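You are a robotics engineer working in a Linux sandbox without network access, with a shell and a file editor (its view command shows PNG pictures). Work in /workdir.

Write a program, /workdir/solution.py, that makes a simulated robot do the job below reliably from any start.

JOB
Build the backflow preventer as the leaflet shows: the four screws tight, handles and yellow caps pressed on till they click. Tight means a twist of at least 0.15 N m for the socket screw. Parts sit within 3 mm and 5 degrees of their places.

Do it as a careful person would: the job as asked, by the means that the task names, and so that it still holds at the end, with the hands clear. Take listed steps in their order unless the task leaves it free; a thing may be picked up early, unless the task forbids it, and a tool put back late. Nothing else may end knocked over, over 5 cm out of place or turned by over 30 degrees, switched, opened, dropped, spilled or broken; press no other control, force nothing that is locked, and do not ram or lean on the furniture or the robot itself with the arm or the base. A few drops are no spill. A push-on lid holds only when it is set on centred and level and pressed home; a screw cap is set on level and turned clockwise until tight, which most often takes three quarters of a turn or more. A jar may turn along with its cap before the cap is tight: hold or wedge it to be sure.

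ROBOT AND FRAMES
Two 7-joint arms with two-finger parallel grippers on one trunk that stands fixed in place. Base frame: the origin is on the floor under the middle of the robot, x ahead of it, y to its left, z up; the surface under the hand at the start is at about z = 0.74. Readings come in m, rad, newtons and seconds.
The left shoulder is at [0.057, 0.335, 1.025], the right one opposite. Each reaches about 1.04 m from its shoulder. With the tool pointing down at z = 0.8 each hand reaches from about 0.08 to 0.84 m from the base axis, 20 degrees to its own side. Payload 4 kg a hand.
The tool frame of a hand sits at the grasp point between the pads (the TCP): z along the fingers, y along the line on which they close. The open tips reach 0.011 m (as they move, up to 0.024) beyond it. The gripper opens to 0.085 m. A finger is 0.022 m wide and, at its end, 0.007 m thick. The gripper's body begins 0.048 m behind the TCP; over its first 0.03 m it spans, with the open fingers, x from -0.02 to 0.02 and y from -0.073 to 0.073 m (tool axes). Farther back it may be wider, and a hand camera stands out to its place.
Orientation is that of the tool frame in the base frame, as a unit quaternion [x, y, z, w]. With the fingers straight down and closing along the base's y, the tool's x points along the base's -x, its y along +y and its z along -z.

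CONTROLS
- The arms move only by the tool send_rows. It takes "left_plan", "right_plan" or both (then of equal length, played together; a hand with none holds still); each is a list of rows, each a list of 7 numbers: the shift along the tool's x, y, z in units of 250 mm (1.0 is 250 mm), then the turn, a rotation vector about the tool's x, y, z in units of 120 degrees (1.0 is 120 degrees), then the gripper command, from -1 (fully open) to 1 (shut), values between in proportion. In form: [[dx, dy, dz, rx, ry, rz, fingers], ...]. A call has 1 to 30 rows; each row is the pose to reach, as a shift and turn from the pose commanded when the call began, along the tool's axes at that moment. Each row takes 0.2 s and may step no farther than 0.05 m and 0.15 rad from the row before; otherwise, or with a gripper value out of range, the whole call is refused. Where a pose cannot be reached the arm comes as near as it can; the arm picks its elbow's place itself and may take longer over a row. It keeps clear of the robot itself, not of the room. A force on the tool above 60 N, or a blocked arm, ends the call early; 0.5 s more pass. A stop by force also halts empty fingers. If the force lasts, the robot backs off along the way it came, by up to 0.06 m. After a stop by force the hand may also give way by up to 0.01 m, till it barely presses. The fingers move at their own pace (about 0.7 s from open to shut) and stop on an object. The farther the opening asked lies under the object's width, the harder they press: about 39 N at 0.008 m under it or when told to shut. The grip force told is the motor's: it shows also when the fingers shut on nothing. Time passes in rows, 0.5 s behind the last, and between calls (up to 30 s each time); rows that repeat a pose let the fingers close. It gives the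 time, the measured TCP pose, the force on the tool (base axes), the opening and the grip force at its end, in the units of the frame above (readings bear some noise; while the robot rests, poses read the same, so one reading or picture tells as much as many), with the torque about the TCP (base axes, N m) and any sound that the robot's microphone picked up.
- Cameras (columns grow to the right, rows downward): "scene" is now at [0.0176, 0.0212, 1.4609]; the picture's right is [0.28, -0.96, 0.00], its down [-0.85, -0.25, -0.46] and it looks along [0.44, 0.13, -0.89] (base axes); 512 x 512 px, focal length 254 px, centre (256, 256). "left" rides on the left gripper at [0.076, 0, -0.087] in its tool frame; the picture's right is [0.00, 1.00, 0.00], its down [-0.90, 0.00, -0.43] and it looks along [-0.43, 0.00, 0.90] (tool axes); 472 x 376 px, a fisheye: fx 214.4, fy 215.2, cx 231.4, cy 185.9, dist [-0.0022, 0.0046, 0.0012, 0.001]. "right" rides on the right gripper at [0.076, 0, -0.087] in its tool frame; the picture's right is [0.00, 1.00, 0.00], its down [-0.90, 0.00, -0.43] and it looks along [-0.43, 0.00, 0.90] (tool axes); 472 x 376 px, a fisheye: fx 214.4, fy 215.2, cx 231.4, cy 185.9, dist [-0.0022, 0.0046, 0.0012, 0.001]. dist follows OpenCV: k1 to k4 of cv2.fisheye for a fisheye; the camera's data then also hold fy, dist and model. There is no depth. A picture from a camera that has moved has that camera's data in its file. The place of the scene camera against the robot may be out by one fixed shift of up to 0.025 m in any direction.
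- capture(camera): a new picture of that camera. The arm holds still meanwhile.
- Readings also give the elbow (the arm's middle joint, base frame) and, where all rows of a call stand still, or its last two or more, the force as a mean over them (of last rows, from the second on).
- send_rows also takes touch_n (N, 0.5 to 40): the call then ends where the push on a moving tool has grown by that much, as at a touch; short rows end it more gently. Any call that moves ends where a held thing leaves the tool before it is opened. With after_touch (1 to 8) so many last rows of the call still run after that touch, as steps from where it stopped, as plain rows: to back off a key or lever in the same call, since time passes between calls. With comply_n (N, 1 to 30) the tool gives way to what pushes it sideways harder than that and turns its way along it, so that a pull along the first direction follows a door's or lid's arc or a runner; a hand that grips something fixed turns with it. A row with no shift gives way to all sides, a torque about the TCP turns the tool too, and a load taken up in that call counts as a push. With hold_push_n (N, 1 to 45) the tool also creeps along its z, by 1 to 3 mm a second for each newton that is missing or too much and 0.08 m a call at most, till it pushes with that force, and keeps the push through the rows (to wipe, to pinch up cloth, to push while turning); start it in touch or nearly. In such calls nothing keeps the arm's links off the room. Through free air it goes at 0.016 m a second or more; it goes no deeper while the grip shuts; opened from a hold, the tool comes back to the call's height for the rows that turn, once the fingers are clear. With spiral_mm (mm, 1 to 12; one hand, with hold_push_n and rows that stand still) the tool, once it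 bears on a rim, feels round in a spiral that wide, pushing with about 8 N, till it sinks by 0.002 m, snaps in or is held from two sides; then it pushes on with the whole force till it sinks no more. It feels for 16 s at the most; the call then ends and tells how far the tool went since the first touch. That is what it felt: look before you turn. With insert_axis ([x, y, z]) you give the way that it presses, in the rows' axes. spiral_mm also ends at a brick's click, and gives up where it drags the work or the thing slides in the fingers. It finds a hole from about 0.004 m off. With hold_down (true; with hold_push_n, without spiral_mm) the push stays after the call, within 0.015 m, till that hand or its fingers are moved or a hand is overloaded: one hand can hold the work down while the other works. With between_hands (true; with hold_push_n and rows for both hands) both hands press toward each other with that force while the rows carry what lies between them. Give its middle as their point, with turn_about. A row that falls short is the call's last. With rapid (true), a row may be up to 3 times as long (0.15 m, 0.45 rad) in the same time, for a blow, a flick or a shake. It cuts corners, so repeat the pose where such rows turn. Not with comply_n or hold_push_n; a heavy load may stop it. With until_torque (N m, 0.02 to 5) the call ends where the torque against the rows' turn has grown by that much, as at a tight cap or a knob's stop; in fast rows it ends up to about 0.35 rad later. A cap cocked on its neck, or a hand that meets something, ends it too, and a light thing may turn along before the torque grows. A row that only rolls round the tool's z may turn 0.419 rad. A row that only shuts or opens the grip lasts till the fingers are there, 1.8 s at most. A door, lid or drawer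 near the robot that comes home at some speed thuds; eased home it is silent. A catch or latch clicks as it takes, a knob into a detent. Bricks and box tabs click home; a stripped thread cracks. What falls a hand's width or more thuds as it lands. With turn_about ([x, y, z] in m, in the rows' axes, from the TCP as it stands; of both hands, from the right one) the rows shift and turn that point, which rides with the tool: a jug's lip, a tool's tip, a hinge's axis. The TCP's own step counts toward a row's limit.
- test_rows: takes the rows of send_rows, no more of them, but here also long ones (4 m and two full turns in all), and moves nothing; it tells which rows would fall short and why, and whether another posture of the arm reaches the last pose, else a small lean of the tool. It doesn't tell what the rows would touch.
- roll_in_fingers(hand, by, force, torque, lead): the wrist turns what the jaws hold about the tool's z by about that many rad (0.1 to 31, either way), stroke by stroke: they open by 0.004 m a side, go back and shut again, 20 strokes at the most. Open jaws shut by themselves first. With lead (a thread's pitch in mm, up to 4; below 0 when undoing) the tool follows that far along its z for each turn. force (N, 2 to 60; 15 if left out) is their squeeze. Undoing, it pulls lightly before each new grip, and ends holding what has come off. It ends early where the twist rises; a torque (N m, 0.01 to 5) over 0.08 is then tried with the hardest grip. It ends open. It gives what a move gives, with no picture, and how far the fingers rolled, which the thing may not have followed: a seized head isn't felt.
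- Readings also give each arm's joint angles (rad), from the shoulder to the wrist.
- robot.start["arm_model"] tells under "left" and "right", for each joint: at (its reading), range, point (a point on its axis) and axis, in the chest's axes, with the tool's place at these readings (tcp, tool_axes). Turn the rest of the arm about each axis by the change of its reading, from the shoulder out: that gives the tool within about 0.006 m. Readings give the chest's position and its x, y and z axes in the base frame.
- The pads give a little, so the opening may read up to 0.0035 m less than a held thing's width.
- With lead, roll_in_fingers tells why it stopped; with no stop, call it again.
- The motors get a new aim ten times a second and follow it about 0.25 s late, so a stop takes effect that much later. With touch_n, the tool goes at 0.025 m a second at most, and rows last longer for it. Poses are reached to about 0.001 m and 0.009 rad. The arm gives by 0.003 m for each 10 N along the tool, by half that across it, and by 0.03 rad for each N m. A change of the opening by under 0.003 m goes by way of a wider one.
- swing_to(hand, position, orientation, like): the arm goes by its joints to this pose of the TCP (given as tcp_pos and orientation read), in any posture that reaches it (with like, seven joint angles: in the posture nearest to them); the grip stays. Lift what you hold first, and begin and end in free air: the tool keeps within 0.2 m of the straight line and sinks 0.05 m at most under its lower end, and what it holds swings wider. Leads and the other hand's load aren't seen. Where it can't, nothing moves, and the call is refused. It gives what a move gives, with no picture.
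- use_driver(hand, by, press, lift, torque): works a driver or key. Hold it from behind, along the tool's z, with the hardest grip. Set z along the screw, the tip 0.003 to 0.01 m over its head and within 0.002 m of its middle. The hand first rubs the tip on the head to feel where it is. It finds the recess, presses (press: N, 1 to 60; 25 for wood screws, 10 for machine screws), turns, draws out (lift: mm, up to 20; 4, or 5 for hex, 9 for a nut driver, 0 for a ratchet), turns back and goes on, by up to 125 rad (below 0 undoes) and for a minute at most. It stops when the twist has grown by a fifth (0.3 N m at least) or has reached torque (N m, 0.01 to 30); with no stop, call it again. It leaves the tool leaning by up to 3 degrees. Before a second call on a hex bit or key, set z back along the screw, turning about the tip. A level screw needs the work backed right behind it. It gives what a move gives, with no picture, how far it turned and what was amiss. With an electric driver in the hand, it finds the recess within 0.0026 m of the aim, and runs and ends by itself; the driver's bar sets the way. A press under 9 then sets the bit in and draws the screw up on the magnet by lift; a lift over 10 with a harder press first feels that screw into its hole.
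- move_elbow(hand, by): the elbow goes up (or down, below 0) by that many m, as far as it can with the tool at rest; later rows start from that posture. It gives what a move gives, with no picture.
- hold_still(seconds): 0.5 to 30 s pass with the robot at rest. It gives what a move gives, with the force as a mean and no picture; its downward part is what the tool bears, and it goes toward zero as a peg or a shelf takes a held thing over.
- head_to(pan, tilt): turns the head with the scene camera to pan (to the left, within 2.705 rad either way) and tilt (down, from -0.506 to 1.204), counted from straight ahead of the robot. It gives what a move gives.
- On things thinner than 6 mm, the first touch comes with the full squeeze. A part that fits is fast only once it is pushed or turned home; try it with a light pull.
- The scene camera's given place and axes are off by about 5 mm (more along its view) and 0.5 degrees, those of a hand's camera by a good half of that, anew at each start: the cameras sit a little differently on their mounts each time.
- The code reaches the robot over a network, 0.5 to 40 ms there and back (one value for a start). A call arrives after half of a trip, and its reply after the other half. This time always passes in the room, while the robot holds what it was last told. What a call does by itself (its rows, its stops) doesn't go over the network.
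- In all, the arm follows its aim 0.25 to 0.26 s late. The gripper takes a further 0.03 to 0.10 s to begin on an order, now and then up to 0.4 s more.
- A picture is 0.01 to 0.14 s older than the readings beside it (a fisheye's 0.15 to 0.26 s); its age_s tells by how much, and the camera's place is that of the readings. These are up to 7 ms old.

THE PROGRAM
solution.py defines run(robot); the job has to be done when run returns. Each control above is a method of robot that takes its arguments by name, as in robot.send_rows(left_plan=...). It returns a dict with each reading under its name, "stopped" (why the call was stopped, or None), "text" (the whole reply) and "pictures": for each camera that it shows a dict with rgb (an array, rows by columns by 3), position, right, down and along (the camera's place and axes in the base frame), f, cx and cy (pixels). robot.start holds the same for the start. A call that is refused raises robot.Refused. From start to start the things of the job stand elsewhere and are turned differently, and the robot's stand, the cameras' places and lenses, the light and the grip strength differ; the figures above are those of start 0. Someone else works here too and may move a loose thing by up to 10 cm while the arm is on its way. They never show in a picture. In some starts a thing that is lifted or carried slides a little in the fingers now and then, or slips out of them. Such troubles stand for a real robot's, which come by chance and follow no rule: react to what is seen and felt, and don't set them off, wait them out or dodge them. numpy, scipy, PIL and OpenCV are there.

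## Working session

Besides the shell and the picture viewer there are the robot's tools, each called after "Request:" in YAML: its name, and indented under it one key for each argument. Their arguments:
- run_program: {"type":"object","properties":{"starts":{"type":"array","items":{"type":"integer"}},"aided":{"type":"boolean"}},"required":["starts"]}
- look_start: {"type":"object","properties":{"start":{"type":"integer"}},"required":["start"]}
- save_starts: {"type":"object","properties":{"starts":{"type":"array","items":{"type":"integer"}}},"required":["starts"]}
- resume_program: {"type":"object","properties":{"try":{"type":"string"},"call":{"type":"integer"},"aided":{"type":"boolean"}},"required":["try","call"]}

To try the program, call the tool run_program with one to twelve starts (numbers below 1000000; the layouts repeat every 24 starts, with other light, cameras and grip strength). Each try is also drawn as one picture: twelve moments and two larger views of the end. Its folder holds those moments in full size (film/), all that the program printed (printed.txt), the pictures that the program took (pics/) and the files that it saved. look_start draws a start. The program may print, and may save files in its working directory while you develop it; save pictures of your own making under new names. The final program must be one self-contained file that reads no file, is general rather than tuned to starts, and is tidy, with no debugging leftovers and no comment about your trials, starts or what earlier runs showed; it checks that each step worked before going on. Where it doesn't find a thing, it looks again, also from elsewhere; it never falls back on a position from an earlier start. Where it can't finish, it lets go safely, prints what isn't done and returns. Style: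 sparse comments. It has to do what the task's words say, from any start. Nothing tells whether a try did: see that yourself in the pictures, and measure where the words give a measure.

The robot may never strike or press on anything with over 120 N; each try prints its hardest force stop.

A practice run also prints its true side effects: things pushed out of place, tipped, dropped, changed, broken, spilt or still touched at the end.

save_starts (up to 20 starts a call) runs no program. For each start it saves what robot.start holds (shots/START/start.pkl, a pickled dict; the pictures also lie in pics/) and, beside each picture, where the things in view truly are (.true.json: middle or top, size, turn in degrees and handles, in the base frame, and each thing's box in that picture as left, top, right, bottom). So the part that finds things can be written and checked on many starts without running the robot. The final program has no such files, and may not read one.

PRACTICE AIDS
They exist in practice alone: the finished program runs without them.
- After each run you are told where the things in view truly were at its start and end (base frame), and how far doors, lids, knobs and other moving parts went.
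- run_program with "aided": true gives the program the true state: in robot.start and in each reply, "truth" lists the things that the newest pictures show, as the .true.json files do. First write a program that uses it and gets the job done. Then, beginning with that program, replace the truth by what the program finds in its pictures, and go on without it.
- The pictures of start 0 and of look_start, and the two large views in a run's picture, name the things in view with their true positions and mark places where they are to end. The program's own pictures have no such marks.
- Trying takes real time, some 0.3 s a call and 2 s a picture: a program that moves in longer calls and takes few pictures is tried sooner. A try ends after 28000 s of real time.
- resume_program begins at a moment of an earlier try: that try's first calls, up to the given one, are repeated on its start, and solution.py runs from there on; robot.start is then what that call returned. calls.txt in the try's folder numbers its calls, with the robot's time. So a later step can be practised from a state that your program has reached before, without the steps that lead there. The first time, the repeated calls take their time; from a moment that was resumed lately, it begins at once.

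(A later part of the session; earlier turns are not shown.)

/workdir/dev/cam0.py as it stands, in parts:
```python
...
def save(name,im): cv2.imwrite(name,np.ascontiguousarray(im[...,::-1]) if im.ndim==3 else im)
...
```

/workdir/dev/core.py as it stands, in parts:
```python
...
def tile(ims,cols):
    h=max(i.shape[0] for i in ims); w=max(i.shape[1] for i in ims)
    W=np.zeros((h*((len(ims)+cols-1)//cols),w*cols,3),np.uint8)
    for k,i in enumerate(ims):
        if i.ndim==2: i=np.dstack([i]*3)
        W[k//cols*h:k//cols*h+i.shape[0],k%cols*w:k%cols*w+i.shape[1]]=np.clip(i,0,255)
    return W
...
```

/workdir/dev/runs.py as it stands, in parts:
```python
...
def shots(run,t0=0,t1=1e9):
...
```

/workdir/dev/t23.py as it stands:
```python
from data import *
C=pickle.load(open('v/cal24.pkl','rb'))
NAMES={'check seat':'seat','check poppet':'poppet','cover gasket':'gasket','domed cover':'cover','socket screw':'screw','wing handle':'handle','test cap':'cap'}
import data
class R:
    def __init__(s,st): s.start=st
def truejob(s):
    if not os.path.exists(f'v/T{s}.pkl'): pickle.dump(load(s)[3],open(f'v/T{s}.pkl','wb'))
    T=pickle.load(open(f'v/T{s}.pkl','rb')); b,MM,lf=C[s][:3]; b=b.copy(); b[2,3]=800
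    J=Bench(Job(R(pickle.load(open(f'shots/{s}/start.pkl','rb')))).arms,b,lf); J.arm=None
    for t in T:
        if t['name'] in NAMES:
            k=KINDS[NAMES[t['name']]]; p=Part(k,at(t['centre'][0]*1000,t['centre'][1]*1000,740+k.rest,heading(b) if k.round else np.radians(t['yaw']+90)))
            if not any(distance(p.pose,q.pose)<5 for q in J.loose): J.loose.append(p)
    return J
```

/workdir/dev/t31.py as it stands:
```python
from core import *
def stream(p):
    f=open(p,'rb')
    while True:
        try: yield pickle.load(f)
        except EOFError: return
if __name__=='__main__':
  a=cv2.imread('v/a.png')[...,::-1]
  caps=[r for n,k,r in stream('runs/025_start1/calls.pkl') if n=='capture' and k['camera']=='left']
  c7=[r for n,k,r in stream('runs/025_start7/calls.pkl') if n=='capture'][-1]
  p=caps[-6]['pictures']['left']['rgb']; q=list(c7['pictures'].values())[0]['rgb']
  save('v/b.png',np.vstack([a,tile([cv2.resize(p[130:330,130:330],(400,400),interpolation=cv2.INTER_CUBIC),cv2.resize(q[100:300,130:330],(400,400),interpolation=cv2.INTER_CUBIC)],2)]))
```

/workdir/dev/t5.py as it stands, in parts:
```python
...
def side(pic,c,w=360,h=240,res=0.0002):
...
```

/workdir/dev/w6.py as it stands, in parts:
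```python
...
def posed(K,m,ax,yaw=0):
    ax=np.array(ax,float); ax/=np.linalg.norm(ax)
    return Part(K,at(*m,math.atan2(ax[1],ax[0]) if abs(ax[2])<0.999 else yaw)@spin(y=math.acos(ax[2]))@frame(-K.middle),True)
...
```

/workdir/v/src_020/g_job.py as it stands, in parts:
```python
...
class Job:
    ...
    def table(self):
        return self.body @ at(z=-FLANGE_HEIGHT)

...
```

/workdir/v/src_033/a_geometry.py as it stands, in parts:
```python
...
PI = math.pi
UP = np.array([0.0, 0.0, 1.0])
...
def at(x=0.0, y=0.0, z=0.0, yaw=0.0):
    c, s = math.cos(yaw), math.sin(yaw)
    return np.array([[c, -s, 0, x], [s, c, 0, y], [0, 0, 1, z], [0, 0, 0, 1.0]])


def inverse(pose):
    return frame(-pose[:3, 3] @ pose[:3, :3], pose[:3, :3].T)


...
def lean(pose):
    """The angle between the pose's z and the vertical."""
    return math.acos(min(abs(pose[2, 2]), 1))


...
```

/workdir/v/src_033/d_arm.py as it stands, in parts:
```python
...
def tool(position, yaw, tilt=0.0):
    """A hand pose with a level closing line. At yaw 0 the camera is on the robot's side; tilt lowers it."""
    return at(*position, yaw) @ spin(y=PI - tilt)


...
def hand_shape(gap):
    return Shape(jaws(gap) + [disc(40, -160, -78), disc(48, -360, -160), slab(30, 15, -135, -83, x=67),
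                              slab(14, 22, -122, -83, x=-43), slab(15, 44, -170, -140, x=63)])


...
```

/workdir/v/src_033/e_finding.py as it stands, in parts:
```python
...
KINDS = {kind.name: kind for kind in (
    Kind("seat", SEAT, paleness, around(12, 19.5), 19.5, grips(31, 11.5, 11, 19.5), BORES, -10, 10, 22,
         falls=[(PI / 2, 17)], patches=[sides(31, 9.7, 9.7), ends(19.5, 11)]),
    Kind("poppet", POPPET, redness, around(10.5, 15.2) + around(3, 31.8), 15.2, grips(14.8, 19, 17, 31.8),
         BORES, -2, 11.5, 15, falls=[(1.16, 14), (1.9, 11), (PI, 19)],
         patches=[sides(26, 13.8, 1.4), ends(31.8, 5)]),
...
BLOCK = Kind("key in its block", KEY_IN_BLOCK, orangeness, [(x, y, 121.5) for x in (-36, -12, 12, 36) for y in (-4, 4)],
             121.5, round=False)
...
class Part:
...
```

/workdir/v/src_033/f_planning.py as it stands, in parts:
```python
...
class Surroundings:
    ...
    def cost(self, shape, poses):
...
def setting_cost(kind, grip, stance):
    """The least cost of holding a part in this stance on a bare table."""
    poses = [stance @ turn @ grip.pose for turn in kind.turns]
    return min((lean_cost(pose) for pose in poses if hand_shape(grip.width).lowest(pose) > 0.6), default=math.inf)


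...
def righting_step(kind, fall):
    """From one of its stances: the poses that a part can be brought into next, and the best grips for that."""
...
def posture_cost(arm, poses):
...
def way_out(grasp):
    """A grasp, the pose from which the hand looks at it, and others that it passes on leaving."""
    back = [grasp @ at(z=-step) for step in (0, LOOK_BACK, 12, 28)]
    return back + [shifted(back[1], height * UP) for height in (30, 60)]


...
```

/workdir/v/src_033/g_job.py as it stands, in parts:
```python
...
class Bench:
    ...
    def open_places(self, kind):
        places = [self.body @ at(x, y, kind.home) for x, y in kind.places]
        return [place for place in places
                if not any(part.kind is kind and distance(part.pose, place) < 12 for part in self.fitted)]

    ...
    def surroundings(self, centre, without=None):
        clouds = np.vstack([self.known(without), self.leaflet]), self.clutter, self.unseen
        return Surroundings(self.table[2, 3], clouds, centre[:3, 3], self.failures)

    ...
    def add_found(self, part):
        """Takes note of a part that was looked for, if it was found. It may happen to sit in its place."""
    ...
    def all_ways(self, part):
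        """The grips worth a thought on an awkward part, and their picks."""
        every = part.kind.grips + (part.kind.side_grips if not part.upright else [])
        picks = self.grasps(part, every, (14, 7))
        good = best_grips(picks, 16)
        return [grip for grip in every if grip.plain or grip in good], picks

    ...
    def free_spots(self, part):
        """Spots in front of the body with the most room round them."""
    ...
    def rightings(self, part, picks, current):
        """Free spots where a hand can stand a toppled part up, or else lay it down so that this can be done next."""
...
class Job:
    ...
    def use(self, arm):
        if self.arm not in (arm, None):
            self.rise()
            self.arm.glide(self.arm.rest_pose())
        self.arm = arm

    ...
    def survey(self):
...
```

```bash
cd /workdir && cat dev/w2.py dev/w6.py dev/runs.py; grep -E "calibrated" runs/033_start82/log.txt; for s in 73 74 76 78 80 81; do echo == $s; grep -E "TROUBLE|PLAN|EXAMINED" runs/033_start$s/log.txt | awk '/TROUBLE/{f=1} f{print} /PLAN.*(-3|-1|-10|3|0|-2)\.\] tilt/{if(f&&n++>0)f=f}' | grep -vE "PLAN.*cost [0-4]\.[0-9] " | sed 's/array//g; s/None//; s/  */ /g; s/ @.*//' | cut -c1-130; done
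```

```text
# cache the survey result of a run
from runs import *
from t23 import R
import os
def survey(run):
    f=f'/workdir/cache/{run}.pkl'; b,ms=mounts(run); st=next(stream(f'/workdir/runs/{run}/calls.pkl'))[2]
    t0=float([x for x in open(f'/workdir/runs/{run}/log.txt') if 'calibrated' in x][0].split()[0])
    if not os.path.exists(f):
        V=shots(run,0,t0+0.1)[1]; V=V[:15]+V[-1:]
        lf=find_leaflet(V[3:8],b); B=Bench(Job(R(st)).arms,b,lf)
        for l in open(f'/workdir/runs/{run}/log.txt'):
            m=re.search(r'found (.*) [-0-9.]+ \[(.*)\] (-?\d+)',l)
            if m and float(l.split()[0])<=t0+0.1: B.loose.append(Part(KINDS.get(m.group(1),BLOCK),at(*map(float,m.group(2).split()),np.radians(float(m.group(3))))))
        B.map_clutter(V); pickle.dump((lf,[(p.kind.name,p.pose) for p in B.loose],B.clutter,B.unseen),open(f,'wb'))
    lf,loose,cl,un=pickle.load(open(f,'rb')); B=Bench(Job(R(st)).arms,b,lf)
    B.loose=[Part(KINDS.get(n,BLOCK),p) for n,p in loose]; B.clutter,B.unseen=cl,un; B.t0=t0
    return B
def state(run,t,before=False):
    B=survey(run); cur=None; b=B.body
    if before: B.before=[v.without([p.placed for p in B.loose]) for v in shots(run,0,B.t0)[1][:8]]
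    for l in open(f'/workdir/runs/{run}/log.txt'):
        if not l.strip() or not re.match(r' *[0-9.]+ #',l) or float(l.split()[0])>=t-0.01: continue
        m=re.search(r'PLAN (\w+) .*\+\d+ \[(.*)\] -> (\[(.*)\]|None)',l)
        if m:
            src=b@at(*map(float,m.group(2).split())); B.loose=[p for p in B.loose if not(p.kind.name==m.group(1) and distance(p.pose,src)<8)]
            if m.group(4): cur=Part(KINDS[m.group(1)],b@at(*map(float,m.group(4).split())))
        if ' DONE' in l and cur: B.fitted.append(cur); cur=None
    return B
if __name__=='__main__':
    os.makedirs('/workdir/cache',exist_ok=True)
    for r in sys.argv[1:]: B=survey(r); print(r,len(B.loose),len(B.clutter),flush=True)
from w2 import *
def posed(K,m,ax,yaw=0):
    ax=np.array(ax,float); ax/=np.linalg.norm(ax)
    return Part(K,at(*m,math.atan2(ax[1],ax[0]) if abs(ax[2])<0.999 else yaw)@spin(y=math.acos(ax[2]))@frame(-K.middle),True)
CASES=[(1,447,'poppet',(375.1,92.1,751.7),(-0.79,-0.51,-0.32)),(0,518,'poppet',(233.5,-68.3,751.7),(-0.79,0.49,-0.32)),(2,561,'handle',(640,68.9,748.3),(-0.68,-0.73,0)),(4,441,'handle',(470.6,-10.9,748.3),(1,0.06,0)),
 (5,404,'cap',(438.4,29,748),(0.33,-0.94,0)),(5,842,'cap',(576,74,748),(0.45,-0.89,0)),(1,229,'seat',(545,111,807),(0.1,-1,0.05)),(7,880,'screw',(515,151,745.6),(0.75,0.66,0.12)),
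 (6,243,'gasket',(483.2,84.1,801.6),(0,0,1),np.radians(-11)),(8,241,'gasket',(370.9,230.8,757.7),(-0.08,0,1)),(3,254,'poppet',(381,172,755.9),(0,0,-1)),(2,183,'cap',(683,34,747.8),(0,0,-1)),
 (5,233,'handle',(420.8,-88.4,749.15),(0,0,-1)),(7,432,'screw',(525,183,756.5),(0,0,-1))]
def case(i):
    s,t,k,m,ax,*y=CASES[i]; B=state(f'027_start{s}',t); K=KINDS[k]; p=posed(K,m,ax,*y); B.loose=[q for q in B.loose if q.kind is not K or np.linalg.norm(q.middle-p.middle)>15]; B.add_found(p); return B,p
def chain(B,p,n=4):
    K=p.kind; out=[]; B.loose=[q for q in B.loose if q is p or q.kind is not K or not p.upright]
    for _ in range(n):
        t0=time.time()
        try: q,place,o=B.plan(K,None)
        except Failed as e: out.append('FAIL'); break
        B.loose.remove(q)
        sg=lambda P: np.degrees(lean(P))*-np.sign(P[2,0])
        out.append('%s %.0f %s w%.0f %.0f>%.0f (%.0fs)'%('drag' if place is None else 'fit' if place[2,3]>780 and place[2,2]>0.99 else 'stand' if place[2,2]>0.99 else 'lean' if K.leans and place[2,2]>0.4 else 'lay',o.cost,o.arm.side[0],o.width,sg(o.grasp),sg(o.release),time.time()-t0))
        if place is None: p=Part(K,shifted(q.pose,(o.release-o.grasp)[:3,3]),True)
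        elif out[-1][:3] in ('fit','lea') or place[2,2]>0.99 and K.patches: break
        else: p=Part(K,shifted(place,(740-K.shape.lowest(place))*UP),True)
        B.add_found(p)
    return ' | '.join(out)
if __name__=='__main__':
  for i in map(int,sys.argv[1:]):
    B,p=case(i); print(i,CASES[i][2],'%.2f'%p.pose[2,2],(inverse(B.body)@p.pose)[:3,3].round(),len(p.kind.side_grips),chain(B,p),flush=True)
from t31 import *
import re
def mounts(run):
    l=[x for x in open(f'/workdir/runs/{run}/log.txt') if 'calibrated' in x][0]
    g=[np.array(a.split(),float) for a in re.findall(r'\[([^\]]*)\]',l)]; yaw=float(re.search(r'\] ([-0-9.]+) \[',l).group(1))
    b=at(*g[0][:2],800,np.radians(yaw)); return b,[m/[1,1,1,1e3,1e3,1e3] for m in g[1:]]
def shots(run,t0=0,t1=1e9):
    b,ms=mounts(run); M={}; last=None; out=[]; now=0
    for n,k,r in stream(f'/workdir/runs/{run}/calls.pkl'):
        if isinstance(r,str): continue
        now=r.get('time',now)
        if 'left_tcp_pos' in r: last=r
        if n=='capture' and k['camera']!='scene':
            sd=k['camera']
            if sd not in M: M[sd]=ms[len(M)]
            if t0<=now<=t1:
                P=frame(1000*np.array(last[sd+'_tcp_pos']),Rotation.from_quat(last[sd+'_orientation']).as_matrix())
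                v=hand_view(r['pictures'][sd],P,1000*last[sd+'_finger_gap'],M[sd]); v.t=now; v.tool=P; v.side=sd; v.truth=r.get('truth',()); v.gap=1000*last[sd+'_finger_gap']; out.append(v)
    return b,out
def spot(v,p,half=35,size=200):
    return crop(v,Shape([disc(half,0,1)]),at(*p),size,1.0,dots=False)
  92.3 #57 calibrated [494.79  40.09 799.77] -0.07 [ 2.15 -1.58  0.98 -1.1   1.09  1.87] [ 0.32 -0.83  2.02  6.51  1.    1.02]
== 73
 166.1 #82 TROUBLE the fingers missed the seat
 257.2 #120 EXAMINED seat 4 (([334.3 , -10.38, 749.75]), ([0., 0., 1.]))
 360.2 #177 PLAN gasket right cost 7.7 tilt 0.15 w 56+14 [-112.4 208.41 -42. ] -> [0. 0. 0.] tilt 0.15
 408.1 #204 TROUBLE the cover slipped out of the fingers
 506.9 #243 EXAMINED cover 4 (([307.36, 336.55, 755.5 ]), ([0., 0., 1.]))
 697.1 #334 EXAMINED screw 4 (([527.05, 148.01, 815.82]), ([0. , 0.01, 1. ]))
 769.1 #370 EXAMINED screw 4 (([563.39, 148.36, 816.13]), ([-0.02, 0. , 1. ]))
1479.2 #649 PLAN handle left cost 6.4 tilt 0.00 w 18+14 [-135.84 -67.82 -60. ] -> [ 0. 130. -3.] tilt 0.00
1496.4 #658 TROUBLE the handle slipped out of the fingers
1575.5 #695 EXAMINED handle 4 (([410.76, 21.4 , 749.15]), ([0., 0., 1.]))
1575.5 #695 PLAN handle left cost 5.7 tilt 0.00 w 18+14 [-134.1 -68.68 -60. ] -> [ 0. 130. -3.] tilt 0.00
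1720.5 #774 TROUBLE the cap slipped out of the fingers
1814.8 #812 EXAMINED cap 4 (([381.57, 170.14, 747.8 ]), ([ 0., 0., -1.]))
1814.8 #812 PLAN cap right cost 28.4 tilt 0.79 w 16+14 [-163.21 80.07 -44.4 ] -> [-143.9 6.75 -47.61] tilt 0.79
1917.9 #848 EXAMINED cap 4 (([408.17, 91.92, 747.39]), ([ 0.49, -0.87, 0. ]))
1917.9 #848 PLAN cap right cost 15.8 tilt 0.79 w 16+14 [-140.45 8.66 -52.61] -> [-185. -60. -55.] tilt 0.79
2010.0 #883 EXAMINED cap 4 (([360.99, 31.35, 747.8 ]), ([0., 0., 1.]))
== 74
 533.4 #258 TROUBLE the screw slipped out of the fingers
 612.1 #294 EXAMINED screw 4 (([707.55, 118.28, 756.5 ]), ([0., 0., 1.]))
 722.5 #349 EXAMINED screw 4 (([762.9 , -67.63, 816.2 ]), ([-0. , -0.01, 1. ]))
 747.1 #356 TROUBLE the screw slipped out of the fingers
 846.0 #394 EXAMINED screw 4 (([490.98, 46.24, 744.9 ]), ([-0.48, 0.87, 0.12]))
 846.0 #394 PLAN screw left cost 10.6 tilt 0.86 w 13+14 [-246.13 41.58 -57.09] -> [-200. -60. -60.] tilt 0.59
 936.8 #428 EXAMINED screw 4 (([544.18, -69.92, 756.5 ]), ([0., 0., 1.]))
 936.8 #428 PLAN screw right cost 5.2 tilt 0.45 w 13+14 [-200.75 -60.19 -60. ] -> [18. 58. -1.] tilt 0.45
1020.8 #468 EXAMINED screw 4 (([762.62, 48.56, 816.35]), ([ 0.01, -0.01, 1. ]))
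1759.8 #711 PLAN handle right cost 6.2 tilt 0.15 w 18+14 [-175.23 -229.96 -60. ] -> [ 0. -130. -3.] tilt 0.15
== 76
1094.4 #511 TROUBLE the cap slipped out of the fingers
1182.2 #550 EXAMINED cap 4 (([470.13, 28.19, 748.75]), ([-0.88, -0.47, 0.01]))
1182.2 #550 PLAN cap left cost 17.5 tilt 0.01 w 16+14 [-67.98 -58.28 -51.31] -> [-193.25 -93.9 -52.61] tilt 0.00
1216.5 #560 TROUBLE the cap slipped out of the fingers
1312.6 #598 EXAMINED cap 4 (([355.6, -6.8, 747.8]), ([ 0., -0., -1.]))
1312.6 #598 PLAN cap right cost 32.7 tilt 0.79 w 16+14 [-189.38 -96.97 -44.4 ] -> [-176.75 -41.1 -47.61] tilt 0.79
1414.1 #634 EXAMINED cap 4 (([372.06, 49.97, 747.39]), ([ 0.86, -0.51, 0. ]))
1414.1 #634 PLAN cap right cost 15.1 tilt 0.79 w 16+14 [-179.63 -36.23 -52.61] -> [-170. -45. -55.] tilt 0.79
1507.2 #669 EXAMINED cap 4 (([374.32, 45.73, 747.8 ]), ([0., 0., 1.]))
1595.3 #718 PLAN cap left cost 12.4 tilt 0.00 w 16+14 [-146.24 -282.79 -60. ] -> [ 0. 90. -3.] tilt 0.00
== 78
 306.1 #163 TROUBLE the cover slipped out of the fingers
 408.9 #203 EXAMINED cover 4 (([281.96, 282.9 , 755.5 ]), ([0., 0., 1.]))
 592.8 #294 TROUBLE the screw slipped out of the fingers
 686.4 #333 EXAMINED screw 4 (([ 315.94, -238.86, 744.9 ]), ([-0.99, 0.1 , 0.12]))
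 686.4 #333 PLAN screw left cost 26.8 tilt 0.12 w 13+7 [-162.7 -330.83 -57.09] -> [-253.19 -149.19 -57.09] tilt 0.12
 769.5 #366 EXAMINED screw 4 (([250.72, -44.63, 744.9 ]), ([0.52, 0.85, 0.12]))
 769.5 #366 PLAN screw left cost 11.6 tilt 0.86 w 13+14 [-252.83 -149.05 -57.09] -> [-245. -135. -60.] tilt 0.59
 859.1 #399 EXAMINED screw 4 (([249.78, -45.63, 756.5 ]), ([0., 0., 1.]))
 926.7 #434 EXAMINED screw 4 (([513.03, 32.35, 815.84]), ([0., 0., 1.]))
1543.3 #678 PLAN handle left cost 7.3 tilt 0.00 w 53+14 [-58.31 -90.54 -60. ] -> [ 0. 130. -3.] tilt 0.00
== 80
1070.0 #495 TROUBLE the handle slipped out of the fingers
1154.6 #535 EXAMINED handle 4 (([ 494.41, -192.55, 749.15]), ([ 0., 0., -1.]))
1154.6 #535 PLAN handle left cost 63.7 tilt 0.20 w 53+14 [ -49.99 -233.03 -41.7 ] -> [-155. 45. -41.7] tilt 0.20
1243.1 #567 EXAMINED handle 4 (([389.73, 85.54, 749.15]), ([-0., 0., -1.]))
1243.1 #567 PLAN handle right cost 21.8 tilt 0.79 w 53+14 [-155.24 44.84 -41.7 ] -> [-159.58 52.92 -51.69] tilt 0.79
1350.0 #605 EXAMINED handle 4 (([387.27, 86.97, 748.31]), ([ 0.51, -0.86, 0. ]))
1350.0 #605 PLAN handle right cost 10.3 tilt 0.79 w 53+14 [-162.37 54.14 -51.69] -> [-155. -45. -57.] tilt 0.79
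1448.4 #642 EXAMINED handle 4 (([389.26, -3.87, 749.15]), ([0., 0., 1.]))
1611.0 #730 TROUBLE the cap slipped out of the fingers
1696.7 #768 EXAMINED cap 4 (([414.1 , -16.54, 747.8 ]), ([ 0., -0., -1.]))
1696.7 #768 PLAN cap right cost 29.9 tilt 0.79 w 16+14 [-130.66 -57.19 -44.4 ] -> [-143.9 21.75 -47.61] tilt 0.79
1800.4 #804 EXAMINED cap 4 (([405.76, 60.18, 747.39]), ([ 0.48, -0.88, 0. ]))
1800.4 #804 PLAN cap right cost 15.1 tilt 0.39 w 16+14 [-142.88 26.37 -52.61] -> [-125. -30. -55.] tilt 1.18
1890.0 #839 EXAMINED cap 4 (([420.14, 10.09, 747.8 ]), ([0., 0., 1.]))
1921.9 #850 TROUBLE the cap slipped out of the fingers
2003.4 #889 EXAMINED cap 4 (([461.53, -11.69, 747.8 ]), ([0., 0., 1.]))
2049.8 #913 PLAN cap left cost 15.6 tilt 0.30 w 16+14 [-45.54 -22.26 -60. ] -> [-50. 0. -3.] tilt 0.30
== 81
```

```bash
cd /workdir && cat > dev/z1.py <<'EOF'
from w6 import *
def full(run,t,done,loose):
    B=survey(run); B.fitted=[Part(KINDS[n],p) for n in done for p in B.open_places(KINDS[n])]
    g=[p for p in B.loose if p.kind.name=='gasket'][0]; B.clutter=np.vstack([B.clutter,g.points])
    B.loose=[p for p in B.loose if p.kind is BLOCK or loose(p)]
    return B
if __name__=='__main__':
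    K=KINDS['cap']
    B=full('033_start82',0,('seat','poppet','gasket','cover','screw','handle'),lambda p:p.kind is K)
    print([(p.kind.name,p.pose[:3,3]) for p in B.loose])
    B.loose=[p for p in B.loose if p.kind is BLOCK or min(np.linalg.norm((inverse(B.body)@p.pose)[:2,3]-q) for q in ((-223.8,20.6),(-167.7,-26.3)))>10]+[Part(K,at(225.5,119.3,740))]
    print([(p.kind.name,p.pose[:3,3]) for p in B.loose])
    p=posed(K,(369.42,10.46,747.39),(0.53,-0.85,0)); B.add_found(p)
    print([(inverse(B.body)@s)[:2,3] for s in B.free_spots(p)])
    grips,picks=B.all_ways(p)
    for land in K.landings:
        gs=[g for g in K.grips+K.side_grips if setting_cost(K,g,land)<math.inf and setting_cost(K,g,K.stances[1][0])<math.inf]
        print('landing',land[2,3],len(gs),sorted((round(picks[a,g].cost,1),a.side[0],round(lean(picks[a,g].grasp),2),round(g.cost,1)) for g in gs for a in B.arms if picks[a,g].cost<math.inf)[:12])
    for place,o in sorted(B.rightings(p,picks,None),key=lambda c:c[1].cost)[:5]: print((inverse(B.body)@place)[:3,3],place[:3,2],o.cost)
    import matplotlib; matplotlib.use('Agg')
EOF
export OMP_NUM_THREADS=1 OPENBLAS_NUM_THREADS=1; timeout 500 python3 dev/z1.py 2>&1 | tail -20
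```

```text
[('cap', array([270.99,  60.98, 740.  ])), ('cap', array([327.09,  14.  , 740.  ])), ('cap', array([234.53, 111.86, 740.  ])), ('key in its block', array([484.34, 260.46, 740.  ]))]
[('cap', array([234.53, 111.86, 740.  ])), ('key in its block', array([484.34, 260.46, 740.  ])), ('cap', array([225.5, 119.3, 740. ]))]
[array([-125.,  -30.]), array([-170.,  -45.]), array([-185.,    0.])]
landing 0.0 4 []
landing 5.0 15 [(np.float64(0.1), 'l', 0.39, np.float64(8.0)), (np.float64(0.5), 'r', 0.39, np.float64(8.0)), (np.float64(3.7), 'l', 0.59, np.float64(9.7)), (np.float64(4.2), 'r', 0.59, np.float64(9.7))]
[-128.9   -23.25  -52.61] [ 0.5  -0.87  0.  ] 46.13757295634338
[-131.75  -26.1   -52.61] [ 0.87 -0.5   0.  ] 46.14647078593164
[-188.9     6.75  -52.61] [ 0.5  -0.87  0.  ] 46.21996073369113
[-191.75    3.9   -52.61] [ 0.87 -0.5   0.  ] 46.26355030016838
[-176.75  -41.1   -52.61] [ 0.87 -0.5   0.  ] 46.276259174052726
Traceback (most recent call last):
  File "/workdir/dev/z1.py", line 20, in <module>
    import matplotlib; matplotlib.use('Agg')
    ^^^^^^^^^^^^^^^^^
ModuleNotFoundError: No module named 'matplotlib'
```

```bash
cd /workdir && cat > dev/z2.py <<'EOF'
from z1 import *
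K=KINDS['cap']
B=full('033_start82',0,('seat','poppet','gasket','cover','screw','handle'),lambda p:False)
print('tilt -0.79 (camera up) / +0.79: number of 24 yaws feasible, reach only : with surroundings<10; rows x, cols y')
for tilt in (-0.79,0.79,-1.18):
  print(tilt,'     ',*['%6d'%y for y in range(-240,241,60)])
  for x in range(-245,-80,30):
    row=[]
    for y in range(-240,241,60):
        spot=B.table@at(x,y); S=B.surroundings(spot); n=m=0
        for k in range(24):
            g=tool(spot[:3,3]+12*UP,k*PI/12,tilt)@at(z=-24)
            if min(posture_cost(a,way_out(g)[:2]) for a in B.arms)<math.inf:
                n+=1; m+=S.cost(hand_shape(30),way_out(g))<10
        row.append('%3d:%-2d'%(n,m))
    print('   ',x,*row,flush=True)
goals,grips=righting_step(K,1)
print([(round(lean(K.stances[1][0]@g.pose),2),round(lean(g.pose)*-np.sign(g.pose[2,0]),2),round(g.cost,1)) for g in grips])
EOF
export OMP_NUM_THREADS=1 OPENBLAS_NUM_THREADS=1; sed -i '/matplotlib/d' dev/z1.py; timeout 500 python3 dev/z2.py 2>&1 | sed 's/np.float64//g' | tail -30
```

```text
tilt -0.79 (camera up) / +0.79: number of 24 yaws feasible, reach only : with surroundings<10; rows x, cols y
-0.79         -240   -180   -120    -60      0     60    120    180    240
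    -245   3:3    3:2    0:0    0:0    0:0    1:1    4:4    4:4    4:4 
    -215   4:2    4:2    1:1    0:0    0:0    3:3    3:3    4:4    4:4 
    -185   5:3    4:1    2:0    0:0    0:0    4:4    5:2    4:0    4:2 
    -155   5:1    5:1    3:0    0:0    1:0    3:0    5:1    5:0    4:2 
    -125   5:0    4:0    5:0    2:0    3:0    4:0    5:0    5:0    6:3 
    -95   5:0    5:0    4:0    5:0    4:0    3:0    5:0    6:0    5:1 
0.79         -240   -180   -120    -60      0     60    120    180    240
    -245  15:11  14:9   13:9   12:10  13:12  14:14  15:13  15:13  15:13
    -215  16:13  16:14  16:12  14:9   15:10  16:12  16:13  16:14  15:13
    -185  18:13  18:8   19:10  17:10  18:12  19:13  19:9   17:4   17:12
    -155  18:4   19:5   20:7   20:11  19:11  19:6   19:2   18:0   17:12
    -125  19:4   18:0   20:4   21:9   19:9   19:1   20:0   19:0   18:9 
    -95  18:5   18:0   19:0   22:4   20:7   18:1   18:0   18:1   19:9 
-1.18         -240   -180   -120    -60      0     60    120    180    240
    -245   1:0    1:0    0:0    0:0    0:0    0:0    1:0    1:0    2:0 
    -215   1:0    0:0    0:0    0:0    0:0    0:0    1:0    1:0    2:0 
    -185   1:0    1:0    0:0    0:0    0:0    0:0    1:0    2:0    2:0 
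    -155   2:0    1:0    0:0    0:0    0:0    1:0    1:0    2:0    2:0 
    -125   1:0    2:0    1:0    0:0    0:0    1:0    2:0    1:0    2:0 
    -95   2:0    1:0    1:0    0:0    0:0    1:0    1:0    2:0    2:0 
[(0.79, (-0.79), (7.9)), (0.79, (0.79), (7.9)), (0.98, (0.59), (8.8)), (0.98, (0.59), (8.9)), (0.39, (-1.18), (8.0)), (0.79, (-0.79), (10.1)), (0.79, (0.79), (10.1)), (0.59, (-0.98), (9.7)), (0.98, (0.59), (10.1)), (1.18, (0.39), (9.3)), (1.18, (0.39), (10.4)), (1.18, (0.39), (10.7))]
```

```bash
cd /workdir && cat dev/c15.py | head -20; cat > dev/z3.py <<'EOF'
from runs import *
run='033_start82'
a=[spot(v,(409,-148,747),45,300) for v in shots(run,1400,1456.1)[1][:4]]+[spot(v,(409,-148,747),45,300) for v in shots(run,1510,1568.7)[1][:4]]
save(tile(a,4),'/workdir/v/a.png') 
EOF
export OMP_NUM_THREADS=1 OPENBLAS_NUM_THREADS=1; timeout 500 python3 dev/z3.py 2>&1 | tail; awk '$1>1456 && $1<1490' runs/033_start82/log.txt | cut -c1-200 | head -12
```

```text
from runs import *
ims=[]
b,V=shots('031_start48',440,444); K=KINDS['cover']; p=at(260,381,740,np.radians(11))
ims+=[V[0].rgb,crop(V[0],K.shape,p,376)]
b,V=shots('031_start48',810,905)
v=max(V[:8],key=lambda v:sharpness(v,np.array([302,-181,756.]))); ims+=[spot(v,(302,-181,756),50,376)]
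ims+=[crop(v,SCREW,at(493.2,262.1,744.9)@spin(y=-1.45)@at(z=-16.5),376,3) for v in V[8:11]]
save('v/a.png',tile(ims,3))
    return _wrapfunc(a, 'clip', a_min, a_max, out=out, **kwargs)
    return _wrapit(obj, method, *args, **kwds)
    result = getattr(arr, method)(*args, **kwds)
    return um.clip(a, min, max, out=out, **kwargs)
           ~~~~~~~^^^^^^^^^^^^^^^^^^^^^^^^^^^^^^^^
numpy._core._exceptions._UFuncNoLoopError: ufunc 'clip' did not contain a loop with signature matching types (dtype('<U16'), dtype('int64'), dtype('int64')) -> None
1473.0 #661     . send_rows l 2  [428.6 -97.1 913.9] gap 29.7 grip 0.1 F [-0.3, -0.1, -1.0] T [-0.02, -0.01, -0.04] q [ 0.81  0.65  0.23  1.45 -0.56  1.05 -1.51] 
1476.5 #662     . send_rows l 13  [ 359.6 -149.5  915.2] gap 29.7 grip 0.0 F [0.1, -0.5, -0.6] T [-0.03, 0.04, -0.03] q [ 1.69  0.71  0.46  1.67  0.71  0.78 -1.89] 
1482.0 #663     . send_rows l 12 {'touch_n': 7} [ 359.1 -149.2  800.7] gap 29.7 grip 0.0 F [-0.1, 0.0, -0.8] T [0.0, -0.02, 0.02] q [ 1.61  0.91  0.34  1.71  0.93  0.66 -2.22] 
1483.7 #664     . send_rows l 10 {'touch_n': 5} [ 371.4 -148.8  790.4] gap 29.7 grip 0.2 F [0.7, 0.2, 1.6] T [0.01, -0.01, -0.03] q [ 1.6   0.94  0.35  1.7   0.94  0.63 -2.23] stopped in row 6 (left h
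1484.8 #665     . send_rows l 8 {'touch_n': 5} [ 369.1 -149.3  790.4] gap 29.7 grip 0.1 F [0.5, 0.9, 3.6] T [-0.07, -0.06, 0.02] q [ 1.61  0.94  0.35  1.7   0.94  0.63 -2.24] stopped in row 3 (left ha
1485.9 #666     . send_rows l 3  [ 369.1 -149.4  790.3] gap 29.7 grip 0.1 F [0.0, 1.7, 4.6] T [-0.03, -0.06, 0.01] q [ 1.61  0.94  0.35  1.71  0.94  0.63 -2.24] 
1485.9 #666    contact [-0.12  1.39  4.97] [-0.03 -0.06  0.01] [-7.9  12.81 24.92]
1487.2 #667     . send_rows l 4  [ 360.  -148.9  798.2] gap 29.7 grip 0.1 F [0.6, -0.4, -1.0] T [0.0, 0.01, 0.0] q [ 1.62  0.92  0.34  1.71  0.93  0.65 -2.23] 
1487.2 #667 TROUBLE something is in the hand's way @1611
1488.2 #668     . hold_still r 0 {'seconds': 0.5} [ 400.4 -580.6  999.7] gap 23.1 grip 0.1 F [0.2, 1.2, -0.3] T [0.01, 0.0, -0.02] q [-0.24  0.34  0.55  1.65 -0.18  1.21  0.19] 
1489.2 #669     . hold_still r 0 {'seconds': 0.5} [ 400.4 -580.6  999.7] gap 23.1 grip 0.1 F [0.3, 0.2, 0.4] T [0.0, 0.01, -0.02] q [-0.24  0.34  0.55  1.65 -0.18  1.21  0.19] 
```

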